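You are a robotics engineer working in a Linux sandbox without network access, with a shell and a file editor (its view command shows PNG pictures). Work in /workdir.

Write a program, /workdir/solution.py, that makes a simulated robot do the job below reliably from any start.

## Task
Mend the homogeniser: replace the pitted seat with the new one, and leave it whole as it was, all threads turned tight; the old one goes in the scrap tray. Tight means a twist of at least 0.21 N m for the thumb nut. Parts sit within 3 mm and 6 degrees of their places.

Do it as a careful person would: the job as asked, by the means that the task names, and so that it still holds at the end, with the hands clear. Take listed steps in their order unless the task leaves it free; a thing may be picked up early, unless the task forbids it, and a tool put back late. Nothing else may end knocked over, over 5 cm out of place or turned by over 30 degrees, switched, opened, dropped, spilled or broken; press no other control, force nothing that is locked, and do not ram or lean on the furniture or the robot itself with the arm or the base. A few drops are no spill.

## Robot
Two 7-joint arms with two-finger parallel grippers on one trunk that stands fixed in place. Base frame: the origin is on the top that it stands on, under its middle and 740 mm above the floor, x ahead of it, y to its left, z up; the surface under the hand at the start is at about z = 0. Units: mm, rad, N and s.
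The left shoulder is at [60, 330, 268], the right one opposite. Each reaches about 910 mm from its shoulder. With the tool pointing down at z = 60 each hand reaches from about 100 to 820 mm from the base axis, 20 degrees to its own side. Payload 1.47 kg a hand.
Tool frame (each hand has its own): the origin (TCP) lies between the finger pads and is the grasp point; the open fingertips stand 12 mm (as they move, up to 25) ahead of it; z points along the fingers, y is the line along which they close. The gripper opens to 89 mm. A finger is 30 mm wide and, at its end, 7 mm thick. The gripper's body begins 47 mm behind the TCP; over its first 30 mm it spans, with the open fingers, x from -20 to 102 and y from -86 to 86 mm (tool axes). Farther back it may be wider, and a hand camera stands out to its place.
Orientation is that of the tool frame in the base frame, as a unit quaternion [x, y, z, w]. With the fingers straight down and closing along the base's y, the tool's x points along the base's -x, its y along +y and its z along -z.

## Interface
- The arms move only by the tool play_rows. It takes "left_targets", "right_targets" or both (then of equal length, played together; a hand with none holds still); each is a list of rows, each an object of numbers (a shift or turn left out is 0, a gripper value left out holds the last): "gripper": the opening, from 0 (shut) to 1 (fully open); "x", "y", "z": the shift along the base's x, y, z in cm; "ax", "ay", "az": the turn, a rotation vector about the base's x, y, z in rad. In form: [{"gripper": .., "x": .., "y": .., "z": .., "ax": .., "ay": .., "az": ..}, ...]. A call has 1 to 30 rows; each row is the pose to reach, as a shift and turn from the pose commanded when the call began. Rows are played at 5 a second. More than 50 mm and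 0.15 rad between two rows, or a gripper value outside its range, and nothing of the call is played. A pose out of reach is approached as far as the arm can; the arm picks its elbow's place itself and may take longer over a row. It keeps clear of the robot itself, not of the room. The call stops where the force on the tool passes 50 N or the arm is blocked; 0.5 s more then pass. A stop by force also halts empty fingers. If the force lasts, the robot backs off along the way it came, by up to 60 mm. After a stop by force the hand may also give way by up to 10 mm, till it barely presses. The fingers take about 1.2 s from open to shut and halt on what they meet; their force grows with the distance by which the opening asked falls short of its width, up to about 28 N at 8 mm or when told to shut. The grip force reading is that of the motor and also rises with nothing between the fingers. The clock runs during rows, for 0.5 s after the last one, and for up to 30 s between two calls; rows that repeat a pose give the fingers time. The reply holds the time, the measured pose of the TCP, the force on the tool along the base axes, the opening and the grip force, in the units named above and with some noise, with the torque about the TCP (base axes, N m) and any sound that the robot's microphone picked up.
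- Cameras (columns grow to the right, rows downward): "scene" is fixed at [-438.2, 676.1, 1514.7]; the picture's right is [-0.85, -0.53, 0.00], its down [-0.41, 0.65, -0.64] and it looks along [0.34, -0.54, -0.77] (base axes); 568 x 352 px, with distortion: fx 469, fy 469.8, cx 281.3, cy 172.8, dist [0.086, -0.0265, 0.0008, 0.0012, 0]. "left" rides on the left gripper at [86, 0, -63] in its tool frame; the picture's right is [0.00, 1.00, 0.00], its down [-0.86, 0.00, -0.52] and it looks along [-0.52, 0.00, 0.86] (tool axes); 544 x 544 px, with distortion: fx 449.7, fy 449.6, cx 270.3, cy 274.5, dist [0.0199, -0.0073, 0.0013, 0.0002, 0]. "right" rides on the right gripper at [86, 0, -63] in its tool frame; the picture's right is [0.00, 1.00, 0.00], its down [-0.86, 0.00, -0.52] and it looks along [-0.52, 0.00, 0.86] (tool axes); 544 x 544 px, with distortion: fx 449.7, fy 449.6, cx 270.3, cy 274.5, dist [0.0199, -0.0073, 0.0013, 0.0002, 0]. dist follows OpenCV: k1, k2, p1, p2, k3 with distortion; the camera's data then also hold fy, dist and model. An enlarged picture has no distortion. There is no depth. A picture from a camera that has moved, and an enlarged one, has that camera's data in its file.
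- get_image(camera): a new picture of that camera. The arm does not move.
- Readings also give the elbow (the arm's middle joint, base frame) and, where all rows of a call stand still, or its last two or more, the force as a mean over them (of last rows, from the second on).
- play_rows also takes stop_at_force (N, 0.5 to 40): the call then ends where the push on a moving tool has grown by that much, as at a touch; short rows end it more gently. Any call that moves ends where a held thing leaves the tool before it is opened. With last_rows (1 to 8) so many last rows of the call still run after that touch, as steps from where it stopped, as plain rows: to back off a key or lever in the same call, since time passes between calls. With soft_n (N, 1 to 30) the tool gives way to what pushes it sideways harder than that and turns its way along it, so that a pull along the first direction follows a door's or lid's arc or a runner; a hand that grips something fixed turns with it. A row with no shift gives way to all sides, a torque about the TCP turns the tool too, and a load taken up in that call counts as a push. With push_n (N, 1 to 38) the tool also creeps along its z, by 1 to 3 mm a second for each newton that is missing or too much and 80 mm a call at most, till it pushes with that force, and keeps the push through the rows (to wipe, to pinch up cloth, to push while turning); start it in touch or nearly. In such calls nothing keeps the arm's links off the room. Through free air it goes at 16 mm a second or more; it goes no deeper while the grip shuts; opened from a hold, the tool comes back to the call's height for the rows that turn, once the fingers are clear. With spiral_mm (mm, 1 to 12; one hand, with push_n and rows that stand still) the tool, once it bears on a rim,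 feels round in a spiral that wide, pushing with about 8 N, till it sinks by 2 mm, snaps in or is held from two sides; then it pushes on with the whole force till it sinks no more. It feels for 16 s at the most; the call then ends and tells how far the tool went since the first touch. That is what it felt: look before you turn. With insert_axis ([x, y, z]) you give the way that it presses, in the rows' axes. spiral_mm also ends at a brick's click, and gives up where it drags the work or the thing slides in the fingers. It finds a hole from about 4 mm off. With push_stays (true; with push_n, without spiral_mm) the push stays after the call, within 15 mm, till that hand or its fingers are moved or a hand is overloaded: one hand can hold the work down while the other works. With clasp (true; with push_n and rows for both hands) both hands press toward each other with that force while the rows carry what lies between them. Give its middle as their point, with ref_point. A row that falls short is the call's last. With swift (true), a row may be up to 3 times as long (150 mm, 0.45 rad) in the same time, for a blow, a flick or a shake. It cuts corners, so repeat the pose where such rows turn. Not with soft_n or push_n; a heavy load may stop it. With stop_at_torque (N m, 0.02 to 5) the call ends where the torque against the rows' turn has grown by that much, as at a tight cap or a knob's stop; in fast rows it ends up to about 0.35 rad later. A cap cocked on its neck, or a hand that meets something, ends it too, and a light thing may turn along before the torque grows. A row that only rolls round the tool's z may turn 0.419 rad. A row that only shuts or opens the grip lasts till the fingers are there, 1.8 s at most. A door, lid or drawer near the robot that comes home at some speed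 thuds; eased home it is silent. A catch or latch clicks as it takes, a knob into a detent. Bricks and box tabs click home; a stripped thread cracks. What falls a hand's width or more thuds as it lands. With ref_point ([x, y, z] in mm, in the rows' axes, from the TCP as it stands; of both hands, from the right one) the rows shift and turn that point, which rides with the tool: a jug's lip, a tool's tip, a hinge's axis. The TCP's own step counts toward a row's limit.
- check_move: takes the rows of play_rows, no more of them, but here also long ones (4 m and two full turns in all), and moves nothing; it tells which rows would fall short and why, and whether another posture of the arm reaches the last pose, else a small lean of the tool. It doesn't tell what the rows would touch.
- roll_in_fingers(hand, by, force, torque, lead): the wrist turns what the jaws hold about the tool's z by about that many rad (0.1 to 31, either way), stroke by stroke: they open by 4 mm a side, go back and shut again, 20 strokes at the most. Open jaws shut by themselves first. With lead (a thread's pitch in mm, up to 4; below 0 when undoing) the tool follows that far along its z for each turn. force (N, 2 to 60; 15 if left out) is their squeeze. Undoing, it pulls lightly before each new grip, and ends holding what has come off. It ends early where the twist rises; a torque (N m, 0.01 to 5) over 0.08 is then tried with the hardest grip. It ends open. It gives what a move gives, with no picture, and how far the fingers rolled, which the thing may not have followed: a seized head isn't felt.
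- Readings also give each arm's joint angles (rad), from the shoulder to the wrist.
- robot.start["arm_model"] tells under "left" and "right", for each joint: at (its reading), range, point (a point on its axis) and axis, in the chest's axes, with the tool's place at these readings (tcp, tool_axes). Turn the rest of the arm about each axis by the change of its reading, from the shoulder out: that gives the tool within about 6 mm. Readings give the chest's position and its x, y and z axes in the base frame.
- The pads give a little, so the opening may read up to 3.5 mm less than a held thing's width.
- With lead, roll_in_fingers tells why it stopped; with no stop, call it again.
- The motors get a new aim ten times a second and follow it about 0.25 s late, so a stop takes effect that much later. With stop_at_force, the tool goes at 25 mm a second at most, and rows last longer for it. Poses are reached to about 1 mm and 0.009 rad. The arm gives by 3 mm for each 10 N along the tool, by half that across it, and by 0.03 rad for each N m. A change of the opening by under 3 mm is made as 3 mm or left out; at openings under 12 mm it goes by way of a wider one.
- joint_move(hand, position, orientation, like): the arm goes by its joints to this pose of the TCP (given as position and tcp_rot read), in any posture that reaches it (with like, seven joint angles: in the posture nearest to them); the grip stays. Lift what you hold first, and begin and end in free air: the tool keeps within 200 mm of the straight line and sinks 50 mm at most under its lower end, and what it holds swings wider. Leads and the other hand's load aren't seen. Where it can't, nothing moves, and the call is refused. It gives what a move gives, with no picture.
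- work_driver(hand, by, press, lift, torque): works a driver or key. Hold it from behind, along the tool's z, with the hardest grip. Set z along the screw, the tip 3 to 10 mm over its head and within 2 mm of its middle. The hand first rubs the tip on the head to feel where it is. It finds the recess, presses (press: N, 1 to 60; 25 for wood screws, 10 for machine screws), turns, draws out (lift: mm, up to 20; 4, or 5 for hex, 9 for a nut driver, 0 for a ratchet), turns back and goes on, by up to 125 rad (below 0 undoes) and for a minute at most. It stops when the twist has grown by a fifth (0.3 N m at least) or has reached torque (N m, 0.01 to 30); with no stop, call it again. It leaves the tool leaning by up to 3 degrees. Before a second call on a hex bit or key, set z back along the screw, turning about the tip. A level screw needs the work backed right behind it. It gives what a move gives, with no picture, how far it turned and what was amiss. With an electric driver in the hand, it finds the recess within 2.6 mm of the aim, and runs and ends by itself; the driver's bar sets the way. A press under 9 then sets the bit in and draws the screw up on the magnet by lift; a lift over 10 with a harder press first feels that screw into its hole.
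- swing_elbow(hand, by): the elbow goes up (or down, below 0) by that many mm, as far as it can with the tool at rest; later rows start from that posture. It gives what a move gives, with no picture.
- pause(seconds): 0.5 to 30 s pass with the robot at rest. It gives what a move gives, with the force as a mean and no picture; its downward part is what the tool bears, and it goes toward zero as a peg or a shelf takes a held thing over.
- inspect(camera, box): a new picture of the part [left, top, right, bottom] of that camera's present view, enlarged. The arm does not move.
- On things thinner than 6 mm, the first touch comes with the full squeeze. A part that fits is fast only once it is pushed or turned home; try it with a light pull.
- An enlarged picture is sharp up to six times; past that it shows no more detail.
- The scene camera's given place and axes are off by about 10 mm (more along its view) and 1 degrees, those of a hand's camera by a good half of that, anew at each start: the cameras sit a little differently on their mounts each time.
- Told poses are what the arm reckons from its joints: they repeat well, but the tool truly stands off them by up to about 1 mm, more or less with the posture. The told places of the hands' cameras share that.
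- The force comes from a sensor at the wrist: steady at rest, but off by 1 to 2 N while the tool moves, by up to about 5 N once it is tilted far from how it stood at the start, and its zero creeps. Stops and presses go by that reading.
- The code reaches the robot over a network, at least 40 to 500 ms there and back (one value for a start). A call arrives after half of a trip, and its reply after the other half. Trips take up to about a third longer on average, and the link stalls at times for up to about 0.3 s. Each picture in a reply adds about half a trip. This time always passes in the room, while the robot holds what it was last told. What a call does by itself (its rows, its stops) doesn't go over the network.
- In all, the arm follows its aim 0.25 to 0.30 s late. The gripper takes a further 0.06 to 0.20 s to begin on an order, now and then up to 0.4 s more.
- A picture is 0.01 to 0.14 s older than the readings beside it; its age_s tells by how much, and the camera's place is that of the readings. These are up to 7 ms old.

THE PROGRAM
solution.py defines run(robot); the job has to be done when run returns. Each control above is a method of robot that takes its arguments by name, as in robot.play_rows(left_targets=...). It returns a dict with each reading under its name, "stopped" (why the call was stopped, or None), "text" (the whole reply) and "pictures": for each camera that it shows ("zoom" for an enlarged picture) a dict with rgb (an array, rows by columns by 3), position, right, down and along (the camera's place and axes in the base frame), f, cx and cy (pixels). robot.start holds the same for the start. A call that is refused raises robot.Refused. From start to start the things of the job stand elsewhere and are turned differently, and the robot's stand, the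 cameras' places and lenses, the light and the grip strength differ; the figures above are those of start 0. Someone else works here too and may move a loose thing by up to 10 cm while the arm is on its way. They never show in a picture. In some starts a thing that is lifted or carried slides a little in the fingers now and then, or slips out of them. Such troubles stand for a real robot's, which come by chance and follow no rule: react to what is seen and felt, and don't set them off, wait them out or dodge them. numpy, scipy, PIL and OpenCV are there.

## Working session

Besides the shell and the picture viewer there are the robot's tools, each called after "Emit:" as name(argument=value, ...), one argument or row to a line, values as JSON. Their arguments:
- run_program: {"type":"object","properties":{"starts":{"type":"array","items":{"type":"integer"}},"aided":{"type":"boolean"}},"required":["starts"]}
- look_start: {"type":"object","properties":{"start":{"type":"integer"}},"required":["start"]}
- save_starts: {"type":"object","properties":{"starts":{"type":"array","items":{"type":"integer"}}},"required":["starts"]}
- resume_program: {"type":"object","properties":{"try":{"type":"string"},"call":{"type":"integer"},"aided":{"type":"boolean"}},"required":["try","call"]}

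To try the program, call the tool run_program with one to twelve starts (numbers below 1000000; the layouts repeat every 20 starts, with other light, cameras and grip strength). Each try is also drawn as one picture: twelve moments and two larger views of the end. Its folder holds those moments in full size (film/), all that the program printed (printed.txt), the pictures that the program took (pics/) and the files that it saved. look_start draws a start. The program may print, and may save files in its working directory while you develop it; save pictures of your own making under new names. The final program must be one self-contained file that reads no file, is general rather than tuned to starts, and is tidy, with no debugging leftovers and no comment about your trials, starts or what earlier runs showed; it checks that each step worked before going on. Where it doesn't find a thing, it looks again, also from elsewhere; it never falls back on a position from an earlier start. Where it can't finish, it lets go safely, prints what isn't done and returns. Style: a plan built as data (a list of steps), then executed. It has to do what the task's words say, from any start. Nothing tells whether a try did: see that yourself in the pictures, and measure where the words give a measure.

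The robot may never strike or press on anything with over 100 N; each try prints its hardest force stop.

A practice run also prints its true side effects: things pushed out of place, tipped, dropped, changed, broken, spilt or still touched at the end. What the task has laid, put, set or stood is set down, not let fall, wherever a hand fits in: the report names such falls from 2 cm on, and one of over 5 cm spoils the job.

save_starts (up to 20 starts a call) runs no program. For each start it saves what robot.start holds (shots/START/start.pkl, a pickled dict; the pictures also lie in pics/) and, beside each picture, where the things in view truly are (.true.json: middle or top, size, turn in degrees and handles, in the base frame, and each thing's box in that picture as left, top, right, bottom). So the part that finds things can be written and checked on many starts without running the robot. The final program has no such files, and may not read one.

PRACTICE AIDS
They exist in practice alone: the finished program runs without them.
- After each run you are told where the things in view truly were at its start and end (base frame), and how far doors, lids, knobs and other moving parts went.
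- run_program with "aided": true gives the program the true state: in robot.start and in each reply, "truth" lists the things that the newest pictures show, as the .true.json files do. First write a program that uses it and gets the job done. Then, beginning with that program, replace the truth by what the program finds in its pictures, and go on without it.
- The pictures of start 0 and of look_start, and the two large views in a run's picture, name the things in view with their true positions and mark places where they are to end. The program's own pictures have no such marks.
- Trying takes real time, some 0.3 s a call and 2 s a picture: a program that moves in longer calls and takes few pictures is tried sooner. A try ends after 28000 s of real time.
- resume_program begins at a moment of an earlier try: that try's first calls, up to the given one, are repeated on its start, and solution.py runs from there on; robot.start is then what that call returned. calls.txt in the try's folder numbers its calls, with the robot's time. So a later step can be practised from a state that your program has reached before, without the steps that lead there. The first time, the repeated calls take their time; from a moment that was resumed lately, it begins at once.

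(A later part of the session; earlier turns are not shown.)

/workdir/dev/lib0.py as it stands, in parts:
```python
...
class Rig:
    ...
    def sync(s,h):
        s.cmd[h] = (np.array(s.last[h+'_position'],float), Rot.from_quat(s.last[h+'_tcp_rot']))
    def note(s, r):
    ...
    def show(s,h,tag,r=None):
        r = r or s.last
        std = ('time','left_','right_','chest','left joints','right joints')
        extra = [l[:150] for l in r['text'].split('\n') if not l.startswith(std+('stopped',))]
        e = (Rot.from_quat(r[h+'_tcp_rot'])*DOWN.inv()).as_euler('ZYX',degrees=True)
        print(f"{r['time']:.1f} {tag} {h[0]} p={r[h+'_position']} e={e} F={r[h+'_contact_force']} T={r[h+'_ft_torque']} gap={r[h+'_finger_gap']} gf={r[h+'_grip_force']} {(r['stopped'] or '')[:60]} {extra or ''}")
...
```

View /workdir/pics/a.png

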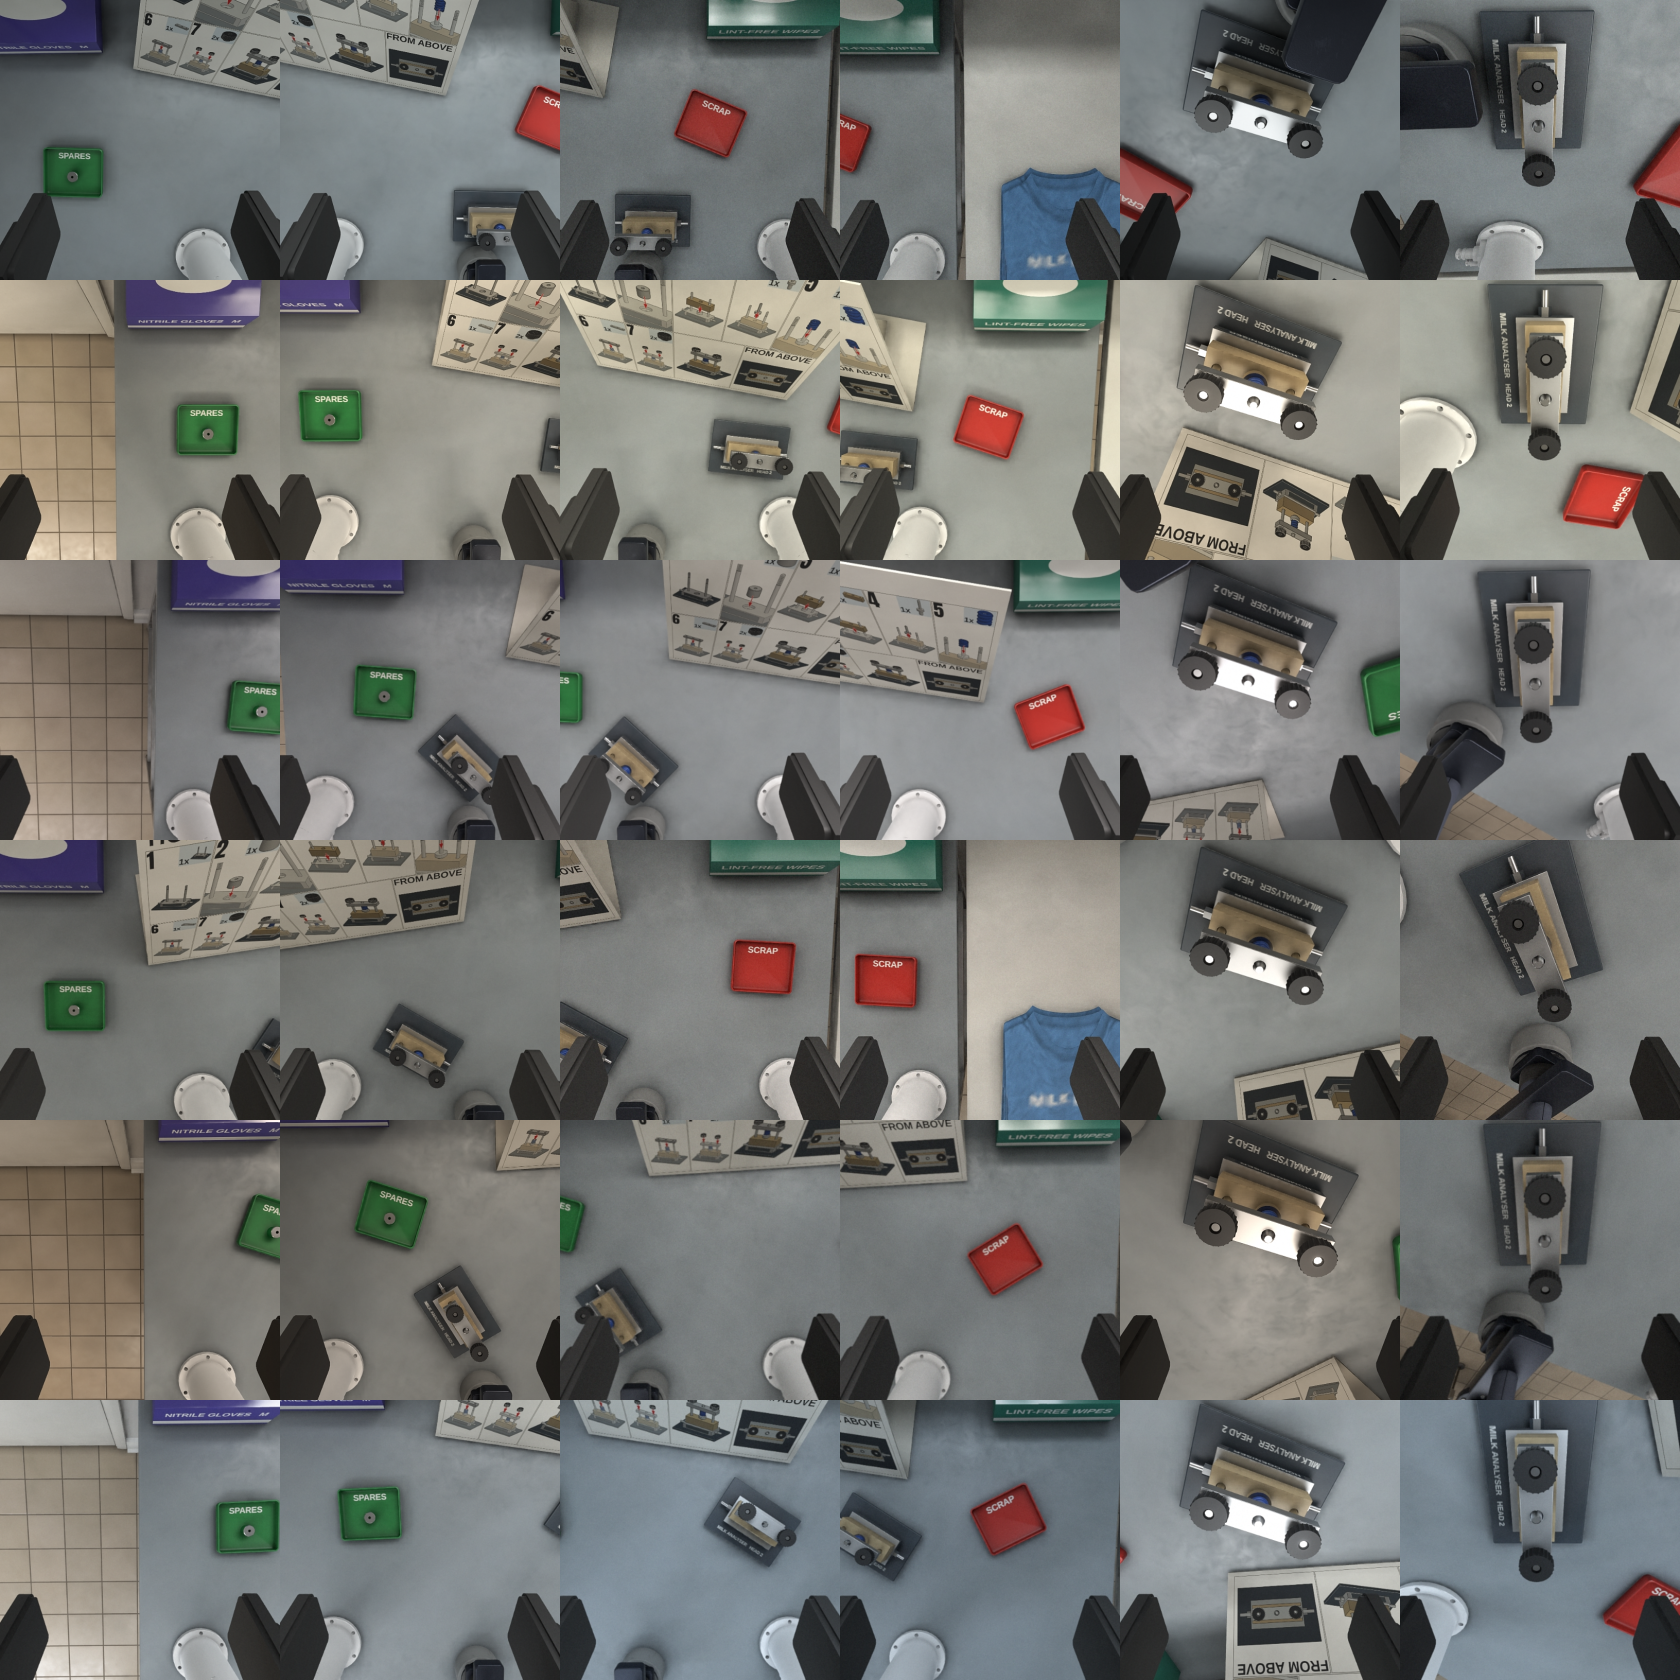

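```bash
cd /workdir; mkdir -p src; cat > src/a_vision.py <<'E'
# ---------------------------------------------------------------- geometry

def frame(position=(0, 0, 0), rotation=None):
    """A 4 x 4 pose from a position and a rotation."""
    pose = np.eye(4)
    pose[:3, 3] = position
    if rotation is not None:
        pose[:3, :3] = rotation.as_matrix()
    return pose


def shift(x=0.0, y=0.0, z=0.0):
    return frame((x, y, z))


def spin(axis, degrees):
    return frame(rotation=Rotation.from_euler(axis, degrees, degrees=True))


def upright(x, y, z, yaw):
    return shift(x, y, z) @ spin("z", yaw)


def nudge(step):
    """The pose for a shift (mm) and a rotation vector (rad)."""
    return frame(step[:3], Rotation.from_rotvec(step[3:]))


def apply(pose, points):
    return np.asarray(points, float) @ pose[:3, :3].T + pose[:3, 3]


def wrap(degrees):
    return (degrees + 180.0) % 360.0 - 180.0


def yaw_of(pose):
    return np.degrees(np.arctan2(pose[1, 0], pose[0, 0]))


def tilt_of(pose):
    return np.degrees(np.arccos(np.clip(pose[2, 2], -1, 1)))


def unit(vectors):
    return vectors / np.maximum(np.linalg.norm(vectors, axis=-1, keepdims=True), 1e-9)


def _slab(low, high, start, step):
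    step = np.where(np.abs(step) < 1e-9, 1e-9, step)
    a, b = (low - start) / step, (high - start) / step
    return np.minimum(a, b), np.maximum(a, b)


def _circle(x, y, z, radius, spacing):
    angle = np.linspace(0, 2 * np.pi, max(16, int(2 * np.pi * radius / spacing)), endpoint=False)
    c, s = np.cos(angle), np.sin(angle)
    return np.c_[x + radius * c, y + radius * s, z + 0 * c], np.c_[-s, c, 0 * c]


def _line(start, end, spacing):
    start, end = np.asarray(start, float), np.asarray(end, float)
    count = max(2, int(np.linalg.norm(end - start) / spacing))
    share = (np.arange(count) + 0.5)[:, None] / count
    return start + share * (end - start), np.tile(unit(end - start), (count, 1))


class Box:
    """A solid box; weight says how much its edges count in a fit."""

    def __init__(self, length, width, foot, top, x=0.0, y=0.0, weight=1.0):
        self.low = np.array([x - length / 2, y - width / 2, foot])
        self.high = np.array([x + length / 2, y + width / 2, top])
        self.weight = weight

    def edges(self, eye, spacing):
        lines = []
        for axis in range(3):
            others = [k for k in range(3) if k != axis]
            for ends in itertools.product((self.low, self.high), repeat=2):
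                start, end = self.low.copy(), self.high.copy()
                for k, corner in zip(others, ends):
                    start[k] = end[k] = corner[k]
                lines.append(_line(start, end, 2 * spacing))
        return lines

    def hides(self, points, eye, grow):
        near, far = _slab(self.low - grow, self.high + grow, points, eye - points)
        return np.maximum(near.max(1), 0) < np.minimum(far.min(1), 1)

    def distance(self, points):
        return np.linalg.norm(np.maximum(np.maximum(self.low - points, points - self.high), 0), axis=-1)


class Round:
    """A solid cylinder along z, with an optional chamfer round its top."""

    def __init__(self, radius, foot, top, x=0.0, y=0.0, chamfer=0.0, weight=1.0):
        self.radius, self.foot, self.top, self.chamfer = radius, foot, top, chamfer
        self.centre = np.array([x, y])
        self.weight = weight

    def edges(self, eye, spacing):
        lines = [_circle(*self.centre, self.foot, self.radius, spacing),
                 _circle(*self.centre, self.top, self.radius - self.chamfer, spacing)]
        towards = eye[:2] - self.centre
        reach = np.linalg.norm(towards)
        if reach > 1.2 * self.radius:
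            for side in (-1, 1):
                angle = np.arctan2(towards[1], towards[0]) + side * np.arccos(self.radius / reach)
                x, y = self.centre + self.radius * np.array([np.cos(angle), np.sin(angle)])
                lines.append(_line((x, y, self.foot), (x, y, self.top - self.chamfer), spacing))
        return lines

    def hides(self, points, eye, grow):
        start, step = points[:, :2] - self.centre, (eye - points)[:, :2]
        a, b = np.maximum((step ** 2).sum(1), 1e-9), (start * step).sum(1)
        square = b ** 2 - a * ((start ** 2).sum(1) - (self.radius + grow) ** 2)
        root = np.sqrt(np.maximum(square, 0))
        near, far = _slab(self.foot - grow, self.top + grow, points[:, 2], eye[2] - points[:, 2])
        near, far = np.maximum(near, (-b - root) / a), np.minimum(far, (root - b) / a)
        return (square > 0) & (np.maximum(near, 0) < np.minimum(far, 1))

    def distance(self, points):
        radial = np.linalg.norm(points[..., :2] - self.centre, axis=-1) - self.radius
        axial = np.maximum(self.foot - points[..., 2], points[..., 2] - self.top)
        return np.hypot(np.maximum(radial, 0), np.maximum(axial, 0))


class Hole:
    """The mouth of a hole in a face at the given height."""

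    def __init__(self, radius, height, x=0.0, weight=1.0):
        self.radius, self.height, self.x, self.weight = radius, height, x, weight

    def edges(self, eye, spacing):
        return [_circle(self.x, 0.0, self.height, self.radius, spacing / 2)]

    def hides(self, points, eye, grow):
        return np.zeros(len(points), bool)

    def distance(self, points):
        return np.full(points.shape[:-1], np.inf)


def hidden(points, eye, bodies, grow=-0.15):
    """Which points the bodies, (shapes, pose) each, hide from the eye."""
    result = np.zeros(len(points), bool)
    for shapes, pose in bodies:
        back = np.linalg.inv(pose)
        local, local_eye = apply(back, points), apply(back, eye)
        for shape in shapes:
            result |= shape.hides(local, local_eye, grow)
    return result


# ---------------------------------------------------------------- seeing

class View:
    """A picture with the pose of its camera, corrected by the error of the camera's mount."""

    def __init__(self, picture, mount=np.eye(4), screens=()):
        self.rgb = np.asarray(picture["rgb"])
        axes = Rotation.from_matrix(np.array([picture["right"], picture["down"], picture["along"]], float).T)
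        self.told = frame(picture["position"], axes)
        self.pose = self.told @ mount
        self.focal = np.array([picture["f"], picture.get("fy", picture["f"])])
        self.centre = np.array([picture["cx"], picture["cy"]])
        self.distortion = np.asarray(picture.get("dist", np.zeros(5)), float)
        self.screens = list(screens)
        self.tones = cv2.GaussianBlur(np.sqrt(self.rgb.astype(np.float32) + 12.0), (0, 0), 0.8)

    @property
    def eye(self):
        return self.pose[:3, 3]

    def project(self, points, pose=None):
        pose = self.pose if pose is None else pose
        local = (np.asarray(points, float) - pose[:3, 3]) @ pose[:3, :3]
        depth = np.maximum(local[..., 2], 1.0)
        x, y = np.clip(local[..., 0] / depth, -1.5, 1.5), np.clip(local[..., 1] / depth, -1.5, 1.5)
        k1, k2, p1, p2, k3 = self.distortion
        square = x * x + y * y
        radial = 1 + square * (k1 + square * (k2 + square * k3))
        bent = np.stack([x * radial + 2 * p1 * x * y + p2 * (square + 2 * x * x),
                         y * radial + 2 * p2 * x * y + p1 * (square + 2 * y * y)], -1)
        return bent * self.focal + self.centre

    def on_plane(self, pixels, height):
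        """The points at the given height that the pixels show."""
        matrix = np.array([[self.focal[0], 0, self.centre[0]], [0, self.focal[1], self.centre[1]], [0, 0, 1]])
        flat = cv2.undistortPoints(np.asarray(pixels, float).reshape(-1, 1, 2), matrix, self.distortion)[:, 0]
        rays = np.c_[flat, np.ones(len(flat))] @ self.pose[:3, :3].T
        return self.eye + rays * ((height - self.eye[2]) / np.minimum(rays[:, 2], -1e-3))[:, None]

    def contains(self, pixels, border=3):
        height, width = self.rgb.shape[:2]
        return ((pixels >= border) & (pixels <= np.array([width, height]) - 1 - border)).all(-1)

    def shows(self, points):
        return self.contains(self.project(points)) & ~hidden(points, self.eye, self.screens, 0.5)

    def sample(self, pixels, image=None):
        image = self.tones if image is None else image
        pixels = pixels.astype(np.float32)
        return cv2.remap(image, pixels[..., 0], pixels[..., 1], cv2.INTER_LINEAR, borderMode=cv2.BORDER_REPLICATE)

    def outline(self, shapes, pose, others=(), spacing=1.0):
        """The edges of a body that this view would show: points in its frame, picture normals and weights."""
        eye = apply(np.linalg.inv(pose), self.eye)
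        parts = [(p, t, np.full(len(p), shape.weight))
                 for shape in shapes if shape.weight for p, t in shape.edges(eye, spacing)]
        points, tangents, weights = (np.concatenate(column) for column in zip(*parts))
        placed = apply(pose, points)
        keep = self.shows(placed) & ~hidden(placed, self.eye, [(shapes, pose), *others])
        points, tangents, placed = points[keep], tangents[keep], placed[keep]
        along = unit(self.project(apply(pose, points + 0.1 * tangents)) - self.project(placed))
        return points, np.c_[-along[:, 1], along[:, 0]], weights[keep]

    def nearest_edges(self, pixels, normals, reach):
        """For each pixel, how far along its normal the best edge lies, and how clear that is (0 to 1)."""
        offsets = np.arange(-np.ceil(reach) - 1.5, np.ceil(reach) + 1.6, 0.5)
        across = pixels[:, None] + offsets[None, :, None] * normals[:, None]
        sideways = np.c_[normals[:, 1], -normals[:, 0]][:, None]
        profile = sum(self.sample(across + k * sideways) for k in (-1.2, 0, 1.2)) / 3
        slope = np.linalg.norm(profile[:, 2:] - profile[:, :-2], axis=2)
        before, here, after = slope[:, :-2], slope[:, 1:-1], slope[:, 2:]
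        offsets = offsets[2:-2]
        clear = here / (here + EDGE_CONTRAST)
        merit = ((here >= before) & (here > after)) * clear * np.exp(-(offsets / reach) ** 2)
        rows, best = np.arange(len(pixels)), merit.argmax(1)
        before, here, after = before[rows, best], here[rows, best], after[rows, best]
        fine = 0.25 * (after - before) / np.maximum(2 * here - before - after, 1e-6)
        return offsets[best] + np.clip(fine, -0.25, 0.25), clear[rows, best] * (merit[rows, best] > 0)


EDGE_CONTRAST = 0.35
E
cat > dev/head.py <<'E'
import itertools
import cv2
import numpy as np
from scipy import ndimage
from scipy.spatial.transform import Rotation
E
cat > dev/t1.py <<'E'
exec(open('dev/head.py').read()); exec(open('src/a_vision.py').read())
import pickle,sys
from PIL import Image
np.set_printoptions(precision=2,suppress=True,linewidth=180)
def bodies(d):
    return [[Box(170,120,0,d['ph']),Box(d['bl'],d['bw'],d['ph'],30),Round(4,30,121,40,chamfer=1),Round(4,30,121,-40,chamfer=1)],
      [Box(106,38,30,58),Hole(5,58,40),Hole(5,58,-40)],[Box(106,26,94,106),Hole(d['yh'],106,0)],[Round(4,70,112,chamfer=1),Round(13,62,70)],[Round(10.5,70,94,weight=0)],
      *[[Round(d['nr'],d['nf'],123,x),Round(8,106,d['nf'],x),Hole(d['nh'],123,x)] for x in (-40,40)]]
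def calib(views,shapes,pose):
    mount=np.eye(4)
    for reach in (25,18,12,8,5,3,2,1.5,1.5):
        J=[];r=[];w=[]
        for v in views:
            v.pose=v.told@mount
            P,n,wt=v.outline(shapes,pose)
            px=v.project(apply(pose,P)); off,cl=v.nearest_edges(px,n,reach)
            cols=[]
            for k in range(6):
                e=np.zeros(6); e[k]=1e-2 if k<3 else 1e-4
                cols.append(((v.project(apply(pose,P),v.pose@nudge(e))-px)*n).sum(1)/e[k])
            for k in (0,1,5):
                e=np.zeros(6); e[k]=1e-2 if k<3 else 1e-4
                cols.append(((v.project(apply(pose@nudge(e),P))-px)*n).sum(1)/e[k])
            J.append(np.array(cols).T); r.append(off); w.append(wt*cl**2)
        J=np.vstack(J); r=np.concatenate(r); w=np.concatenate(w)
        x=np.zeros(9)
        for it in range(8):
            ww=w/(1+((r-J@x)/max(0.5,reach/4))**2)
            x=np.linalg.solve((J.T*ww)@J+np.diag([.1]*3+[1000]*3+[.01,.01,10]),(J.T*ww)@r)
        mount=mount@nudge(x[:6]); pose=pose@nudge([x[6],x[7],0,0,0,x[8]])
    for v in views: v.pose=v.told@mount
    return mount,pose,(w*(abs(r)<0.7)).sum()/len(w)
def draw(v,bs,sc=3,box=None):
    im=cv2.resize(v.rgb,None,fx=sc,fy=sc,interpolation=cv2.INTER_CUBIC)
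    for i,(sh,pose) in enumerate(bs):
        if not any(s.weight for s in sh): continue
        P,n,w=v.outline(sh,pose,bs[:i]+bs[i+1:],spacing=1.5)
        for p in (v.project(apply(pose,P))+.5)*sc-.5: cv2.circle(im,(int(round(p[0]*4)),int(round(p[1]*4))),4,(255,0,0),-1,cv2.LINE_AA,2)
    if box: im=im[box[1]*sc:box[3]*sc,box[0]*sc:box[2]*sc]
    return im
D=dict(ph=6,bl=110,bw=56,yh=5,nr=15,nf=111,nh=4)
if __name__=='__main__':
  for s in (17,10,12,15,5,3,9,14):
    L=pickle.load(open(f'runs/009_start{s}/log.pkl','rb'))
    for h in ('left','right'):
        E=[e for e in L if e['tag']=='cal' and e['hand']==h]
        t=E[0]['truth']['homogeniser block'][0]
        views=[View(e['pic']) for e in E]; sh=sum(bodies(D),[])
        m,pose,q=calib(views,sh,upright(*t['centre'][:2],0,t['yaw']))
        print(s,h,m[:3,3],np.degrees(Rotation.from_matrix(m[:3,:3]).as_rotvec()),pose[:2,3]-t['centre'][:2],round(yaw_of(pose)-t['yaw'],2),round(q,2))
        if s==12 and h=='left': Image.fromarray(np.hstack([draw(views[0],[(sh,pose)],2,(50,0,500,400)),draw(views[3],[(sh,pose)],2,(80,0,450,400))])).save('pics/a.png')
E
time python3 dev/t1.py
```

```text
17 left [-4.72 -0.55 -6.32] [0.23 0.6  0.04] [-0.1  -0.87] 1.34 0.28
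17 right [ 4.48  0.04 -5.28] [ 0.71 -0.89  2.55] [ 0.43 -2.08] -1.96 0.28
10 left [17.68 -0.42  0.31] [-0.41 -4.69  7.25] [ 0.17 -1.2 ] -8.26 0.28
10 right [-18.89   3.5   -6.14] [-0.09  5.   -9.19] [ 1.26 -0.58] 10.12 0.27
12 left [-32.96   8.11   7.82] [  1.71  12.56 -14.4 ] [-0.87  0.77] 18.49 0.11
12 right [-10.52   0.02 -10.03] [ 0.19  4.36 -7.23] [ 0.25 -0.75] 9.22 0.25
15 left [-6.06 -5.79 -0.9 ] [-0.24  2.12 -4.94] [-0.31  0.75] 5.44 0.26
15 right [-7.53  1.04 -0.19] [ 0.51  2.62 -4.98] [ 0.57 -0.46] 5.52 0.26
5 left [-18.14   1.6    2.99] [ 0.09  4.5  -6.67] [ 2.26 -3.95] 8.61 0.11
5 right [-7.57  0.98  0.07] [ 0.31  1.   -0.84] [-0.3 -0.4] 1.93 0.21
3 left [-11.7   -0.53  -1.64] [-0.32  4.16 -6.76] [-0.48 -0.33] 7.77 0.29
3 right [13.83  4.14  8.16] [ 0.24 -4.24  6.17] [0.22 0.59] -7.46 0.24
9 left [-4.31  6.4   1.55] [ 0.32  1.87 -2.97] [0.99 1.12] 3.39 0.27
9 right [-11.64   6.15   2.67] [  0.16   6.61 -12.68] [ 0.61 -0.33] 13.98 0.19
14 left [-4.36  3.65  4.91] [ 0.57 -0.28  1.12] [1.15 0.05] -1.39 0.22
14 right [-6.29 -4.69  4.38] [-0.01  0.61 -1.77] [ 0.28 -0.88] 2.02 0.31
real	0m8.533s
user	0m8.662s
sys	0m0.195s
```

View /workdir/pics/a.png

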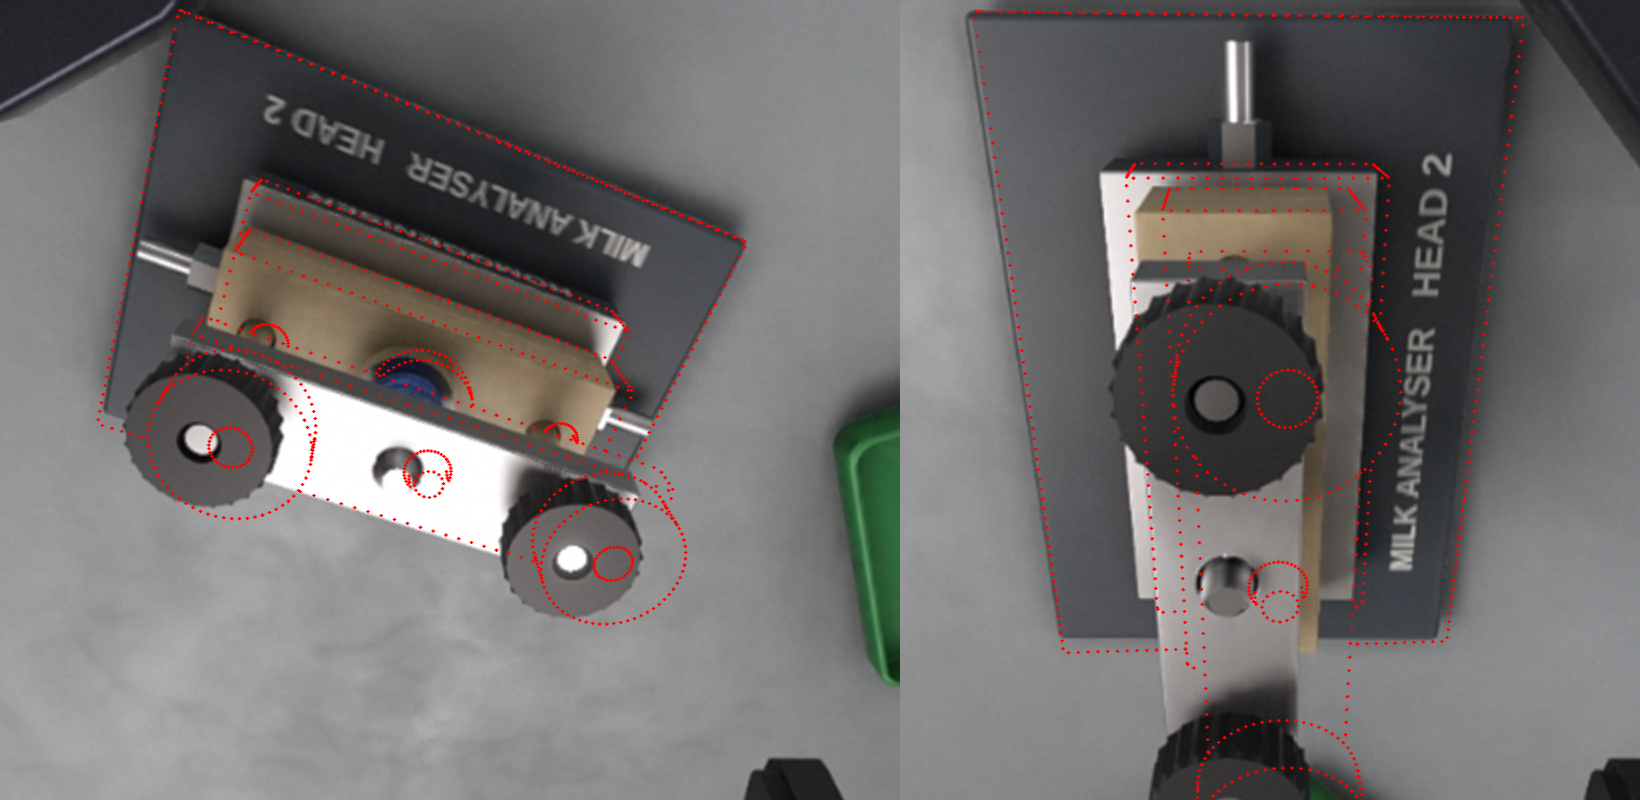

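```bash
cd /workdir; python3 - <<'E'
s=open('src/a_vision.py').read()
s=s.replace('''

EDGE_CONTRAST = 0.35
''','''
    def grain(self, blur):
        """For each pixel, how clearly edges near it run one way (a vector at twice their normal's angle)."""
        dx = cv2.Sobel(self.tones, cv2.CV_32F, 1, 0, scale=0.125)
        dy = cv2.Sobel(self.tones, cv2.CV_32F, 0, 1, scale=0.125)
        xx, yy, xy = (dx * dx).sum(2), (dy * dy).sum(2), (dx * dy).sum(2)
        return cv2.GaussianBlur(np.dstack([xx - yy, 2 * xy]) / (xx + yy + EDGE_CONTRAST ** 2)[..., None], (0, 0), blur)


EDGE_CONTRAST = 0.3


def search(view, shapes, poses, shifts, step, others=(), count=4, apart=12.0):
    """Slides the body, in each of the poses, by all the shifts and returns the few best placings."""
    range_mm = np.linalg.norm(poses[0][:3, 3] - view.eye)
    grain = view.grain(max(1.0, 0.6 * step * view.focal[0] / range_mm))
    found = []
    for pose in poses:
        points, normals, weights = view.outline(shapes, pose, others, clip=False)
        pick = np.linspace(0, len(points) - 1, min(len(points), 160)).astype(int)
        points, (nx, ny), weights = apply(pose, points[pick]), normals[pick].T, weights[pick]
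        wanted = (np.c_[nx * nx - ny * ny, 2 * nx * ny] * weights[:, None] / max(weights.sum(), 1)).astype(np.float32)
        scores = np.zeros(len(shifts))
        for first in range(0, len(shifts) * bool(len(points)), 4000):
            pixels = view.project(points[None] + shifts[first:first + 4000, None])
            scores[first:first + 4000] = np.einsum(
                "spk,pk->s", view.sample(pixels, grain) * view.contains(pixels)[..., None], wanted)
        found += [(scores[k], shift(*shifts[k]) @ pose) for k in np.argsort(-scores)[:60]]
    best = []
    probe = np.array([[0, 0, 0], [20, 0, 0], [0, 0, 20]])
    for _, pose in sorted(found, key=lambda item: -item[0]):
        if all(np.abs(apply(pose, probe) - apply(other, probe)).max() > apart for other in best):
            best.append(pose)
            if len(best) == count:
                break
    return best


def grid(half, step, half_z=0.0):
    """Shifts that cover a square, or a box, round the origin."""
    across = np.arange(-(half // step), half // step + 1) * step
    up = np.arange(-(half_z // (2 * step)), half_z // (2 * step) + 1) * 2 * step
    return np.array(list(itertools.product(across, across, up)), float)


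def _slopes(project, pixels, normals):
    """How far the pixels move along their normals for each of the six parts of a nudge."""
    sizes = [1e-2] * 3 + [1e-4] * 3
    return np.array([((project(nudge(size * axis)) - pixels) * normals).sum(1) / size
                     for size, axis in zip(sizes, np.eye(6))]).T


def _log(pose):
    return np.r_[pose[:3, 3], Rotation.from_matrix(pose[:3, :3]).as_rotvec()]


def fit(views, shapes, pose, leeway, others=(), reaches=(5, 4, 3, 2, 1.5, 1.5), mount=None):
    """Draws a body's edges onto those in the views.

    leeway tells how far the pose may go along (mm) and about (degrees) the base's axes. With a mount, the
    error of the camera's mount is found as well. Returns the pose, the share of its edges seen, and the mount.
    """
    spread = np.r_[leeway, MOUNT_LEEWAY if mount is not None else np.zeros(6)] * np.tile([1] * 3 + [np.pi / 180] * 3, 2)
    stiffness = 1 / np.maximum(spread, 1e-6) ** 2
    gone = np.r_[np.zeros(6), np.zeros(6) if mount is None else _log(mount)]
    support = 0.0
    for reach in reaches:
        slopes, misses, trust, weights = [], [], [], []
        pivot = shift(*pose[:3, 3])
        for view in views:
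            points, normals, weight = view.outline(shapes, pose, others)
            if len(points) < 12:
                continue
            points = apply(pose, points)
            pixels = view.project(points)
            miss, clear = view.nearest_edges(pixels, normals, reach)
            slopes.append(np.c_[
                _slopes(lambda move: view.project(apply(pivot @ move, points - pose[:3, 3])), pixels, normals),
                _slopes(lambda move: view.project(points, view.pose @ move), pixels, normals)])
            misses.append(miss)
            trust.append(clear)
            weights.append(weight)
        if not slopes:
            return pose, 0.0, mount
        slopes, misses, trust, weights = (np.concatenate(item) for item in (slopes, misses, trust, weights))
        step = np.zeros(12)
        for _ in range(8):
            heed = weights * trust ** 2 / (1 + ((misses - slopes @ step) / max(0.5, reach / 3)) ** 2)
            step = np.linalg.solve((slopes.T * heed) @ slopes + np.diag(stiffness),
                                   (slopes.T * heed) @ misses - stiffness * gone)
        gone += step
        support = np.average(np.minimum(trust / 0.5, 1) * (np.abs(misses - slopes @ step) < 1), weights=weights)
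        pose = pivot @ nudge(step[:6]) @ np.linalg.inv(pivot) @ pose
        if mount is not None:
            mount = mount @ nudge(step[6:])
            for view in views:
                view.pose = view.told @ mount
    return pose, support, mount


MOUNT_LEEWAY = (6, 6, 6, 0.6, 0.6, 0.6)
''')
s=s.replace('''    def outline(self, shapes, pose, others=(), spacing=1.0):''','''    def outline(self, shapes, pose, others=(), clip=True, spacing=1.0):''')
s=s.replace('''        keep = self.shows(placed) & ~hidden(placed, self.eye, [(shapes, pose), *others])
''','''        keep = ~hidden(placed, self.eye, [(shapes, pose), *others])
        if clip:
            keep &= self.shows(placed)
''')
open('src/a_vision.py','w').write(s)
E
cat > dev/t2.py <<'E'
__name__='x'
exec(open('dev/t1.py').read())
D=dict(ph=6,bl=110,bw=60,yh=5,nr=14.5,nf=111,nh=4.3)
out=[]
for s in (17,10,12,15,5,3,9,14):
    L=pickle.load(open(f'runs/009_start{s}/log.pkl','rb'))
    for h in ('left','right'):
        E=[e for e in L if e['tag']=='cal' and e['hand']==h]
        t=E[0]['truth']['homogeniser block'][0]
        views=[View(e['pic']) for e in E]; sh=sum(bodies(D),[])
        T=upright(*t['centre'][:2],0,t['yaw']); res=[]
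        for v in views:
            c=search(v,sh,[T],grid(14,2,9),2,count=1)
            p,q,_=fit([v],sh,c[0],(5,5,5,1,1,1),reaches=(6,5,4,3,2,1.5,1.5))
            res.append(round(q,2)); out.append((s,h,v,p))
        print(s,h,res)
pickle.dump([(s,h,v.__dict__,p) for s,h,v,p in out],open('dev/fits.pkl','wb'))
a=out[16];b=out[19]
Image.fromarray(np.hstack([draw(a[2],[(sh,a[3])],3,(110,40,450,340)),draw(b[2],[(sh,b[3])],3,(160,0,400,300))])).save('pics/a.png')
E
time python3 dev/t2.py
```

```text
17 left [np.float64(0.77), np.float64(0.77), np.float64(0.76), np.float64(0.68)]
17 right [np.float64(0.78), np.float64(0.78), np.float64(0.78), np.float64(0.72)]
10 left [np.float64(0.79), np.float64(0.78), np.float64(0.72), np.float64(0.67)]
10 right [np.float64(0.76), np.float64(0.79), np.float64(0.75), np.float64(0.69)]
12 left [np.float64(0.76), np.float64(0.74), np.float64(0.74), np.float64(0.69)]
12 right [np.float64(0.74), np.float64(0.75), np.float64(0.77), np.float64(0.68)]
15 left [np.float64(0.78), np.float64(0.76), np.float64(0.75), np.float64(0.67)]
15 right [np.float64(0.77), np.float64(0.74), np.float64(0.78), np.float64(0.72)]
5 left [np.float64(0.7), np.float64(0.73), np.float64(0.74), np.float64(0.61)]
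5 right [np.float64(0.68), np.float64(0.72), np.float64(0.75), np.float64(0.63)]
3 left [np.float64(0.8), np.float64(0.76), np.float64(0.77), np.float64(0.7)]
3 right [np.float64(0.74), np.float64(0.72), np.float64(0.7), np.float64(0.62)]
9 left [np.float64(0.76), np.float64(0.74), np.float64(0.74), np.float64(0.63)]
9 right [np.float64(0.75), np.float64(0.75), np.float64(0.71), np.float64(0.63)]
14 left [np.float64(0.73), np.float64(0.74), np.float64(0.72), np.float64(0.61)]
14 right [np.float64(0.78), np.float64(0.75), np.float64(0.8), np.float64(0.69)]
real	0m10.268s
user	0m9.244s
sys	0m1.231s
```

View /workdir/pics/a.png

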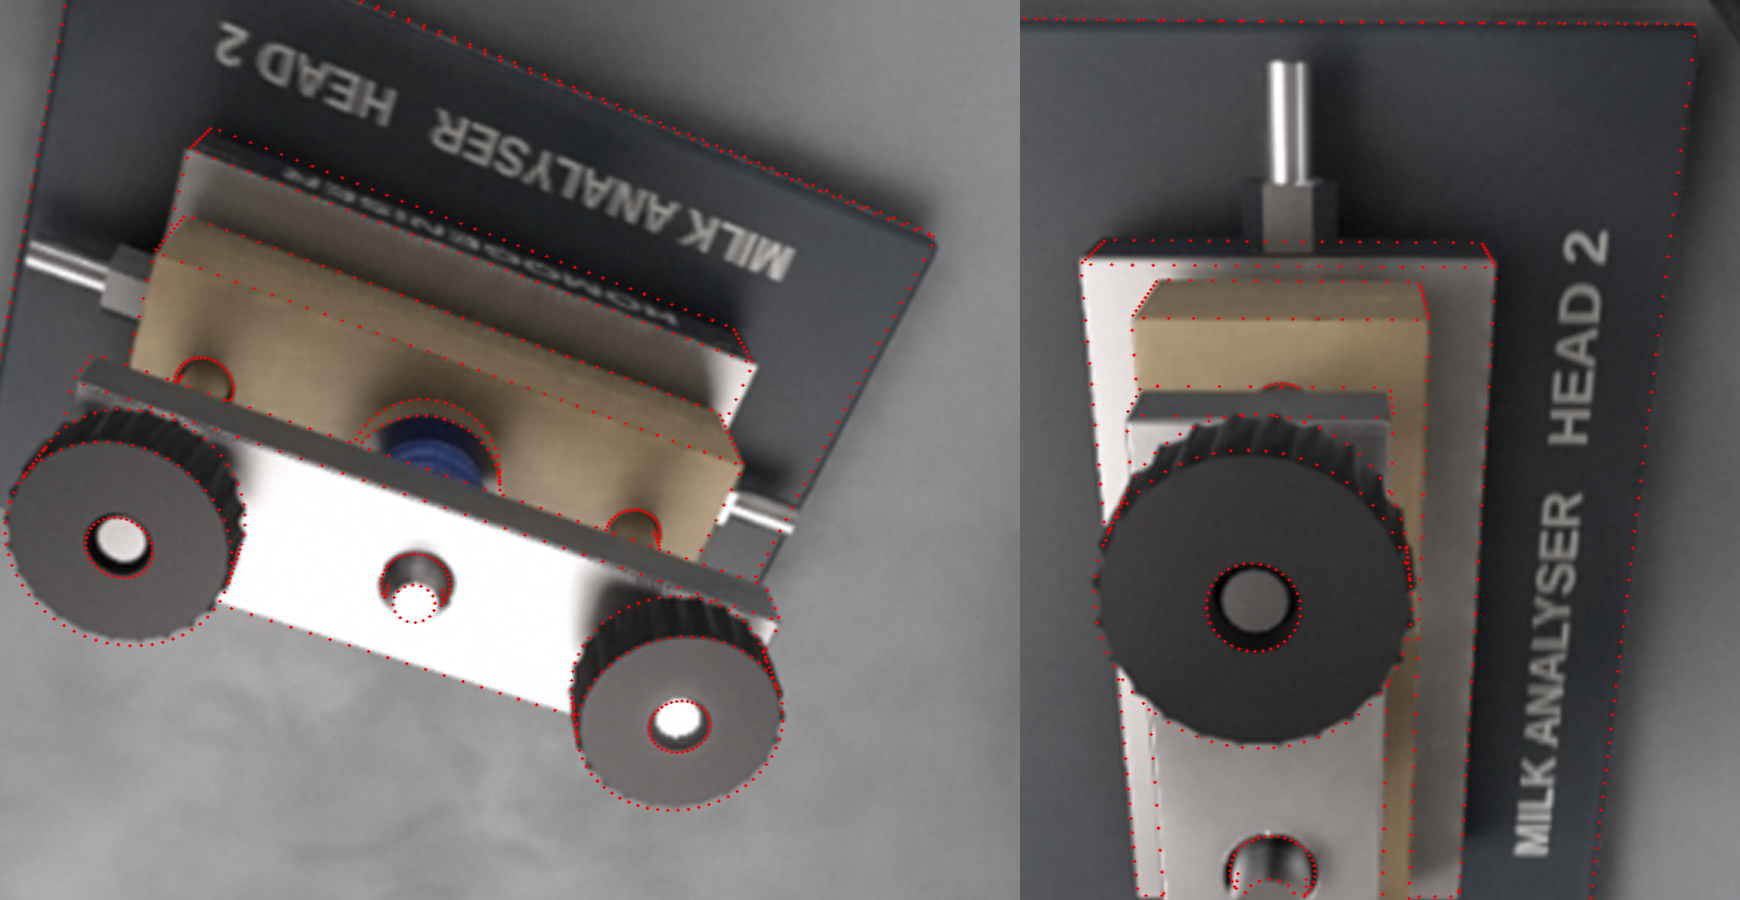

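```bash
cd /workdir; cat > dev/dims.py <<'E'
def scan(data,make,D,keys,half=1.5,step=0.1,verbose=True):
    """data: list of (view,pose); make(D)->(shapes, {key:[indices]})"""
    for k in keys:
        vals=D[k]+np.arange(-half,half+1e-6,step); sc=[]
        base=make(D); 
        for val in vals:
            E=dict(D); E[k]=val; sh=make(E)
            E2=dict(D); E2[k]=D[k]+0.123; sh2=make(E2)
            for a,b,c in zip(sh,base,sh2):
                if repr(b.__dict__)==repr(c.__dict__): a.weight=0
                else: a.weight=1
            tot=0;n=0
            for v,p,*oth in data:
                P,nr,w=v.outline(sh,p,*oth)
                if len(P)==0: continue
                px=v.project(apply(p,P))
                d=np.linalg.norm(v.sample((px+0.7*nr)[None])-v.sample((px-0.7*nr)[None]),axis=2)[0]
                tot+=np.mean(d/(d+1.5)); n+=1
            sc.append(tot/n)
        sc=np.array(sc); i=sc.argmax()
        if verbose: print(k,round(D[k],2),'->',round(vals[i],2),' '.join(f'{int(100*(x-sc.min())/(np.ptp(sc)+1e-9)/10.01)}' for x in sc).replace(' ',''),round(sc.max(),3))
        D[k]=float(vals[i])
E
cat > dev/t3.py <<'E'
__name__='x'
exec(open('dev/t1.py').read()); exec(open('dev/dims.py').read())
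def make(d):
    return [Box(d['pl'],d['pw'],0,d['ph']),Box(d['bl'],d['bw'],d['ph'],d['bt']),Round(d['sr'],30,110,40),Round(d['sr'],30,110,-40),
      Box(106,38,30,58,weight=.3),Hole(d['gh'],58,40,weight=.3),Hole(d['gh'],58,-40,weight=.3),Box(106,26,94,106,weight=.3),Hole(d['yh'],106,0,weight=.3),Round(4,70,112,chamfer=1,weight=0),Round(13,d['cf'],70,weight=.1),Round(10.5,70,94,weight=0),
      *sum([[Round(d['nr'],d['nf'],d['nt'],x),Round(8,106,d['nf'],x,weight=0),Hole(d['nh'],d['nt'],x)] for x in (-40,40)],[])]
D=dict(pl=170,pw=120,ph=6,bl=110,bw=60,bt=30,sr=4,gh=5,yh=5,nr=14.3,nf=111,nt=123,nh=4.2,cf=62)
data=[]
for s,h,d,p in pickle.load(open('dev/fits.pkl','rb'))[::3]:
    v=View.__new__(View); v.__dict__=d; data.append([v,p])
for it in range(2):
    scan(data,make,D,list(D),half=1.6 if it==0 else .8,step=.2 if it==0 else .1,verbose=it==1)
    for e in data: e[1],q,_=fit([e[0]],make(D),e[1],(5,5,5,1,1,1),reaches=(2,1.5,1.5))
E
time python3 dev/t3.py
```

```text
Traceback (most recent call last):
  File "/workdir/dev/t3.py", line 12, in <module>
    scan(data,make,D,list(D),half=1.6 if it==0 else .8,step=.2 if it==0 else .1,verbose=it==1)
    ~~~~^^^^^^^^^^^^^^^^^^^^^^^^^^^^^^^^^^^^^^^^^^^^^^^^^^^^^^^^^^^^^^^^^^^^^^^^^^^^^^^^^^^^^^
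  File "<string>", line 19, in scan
ZeroDivisionError: division by zero

real	0m4.596s
user	0m4.623s
sys	0m0.160s
```

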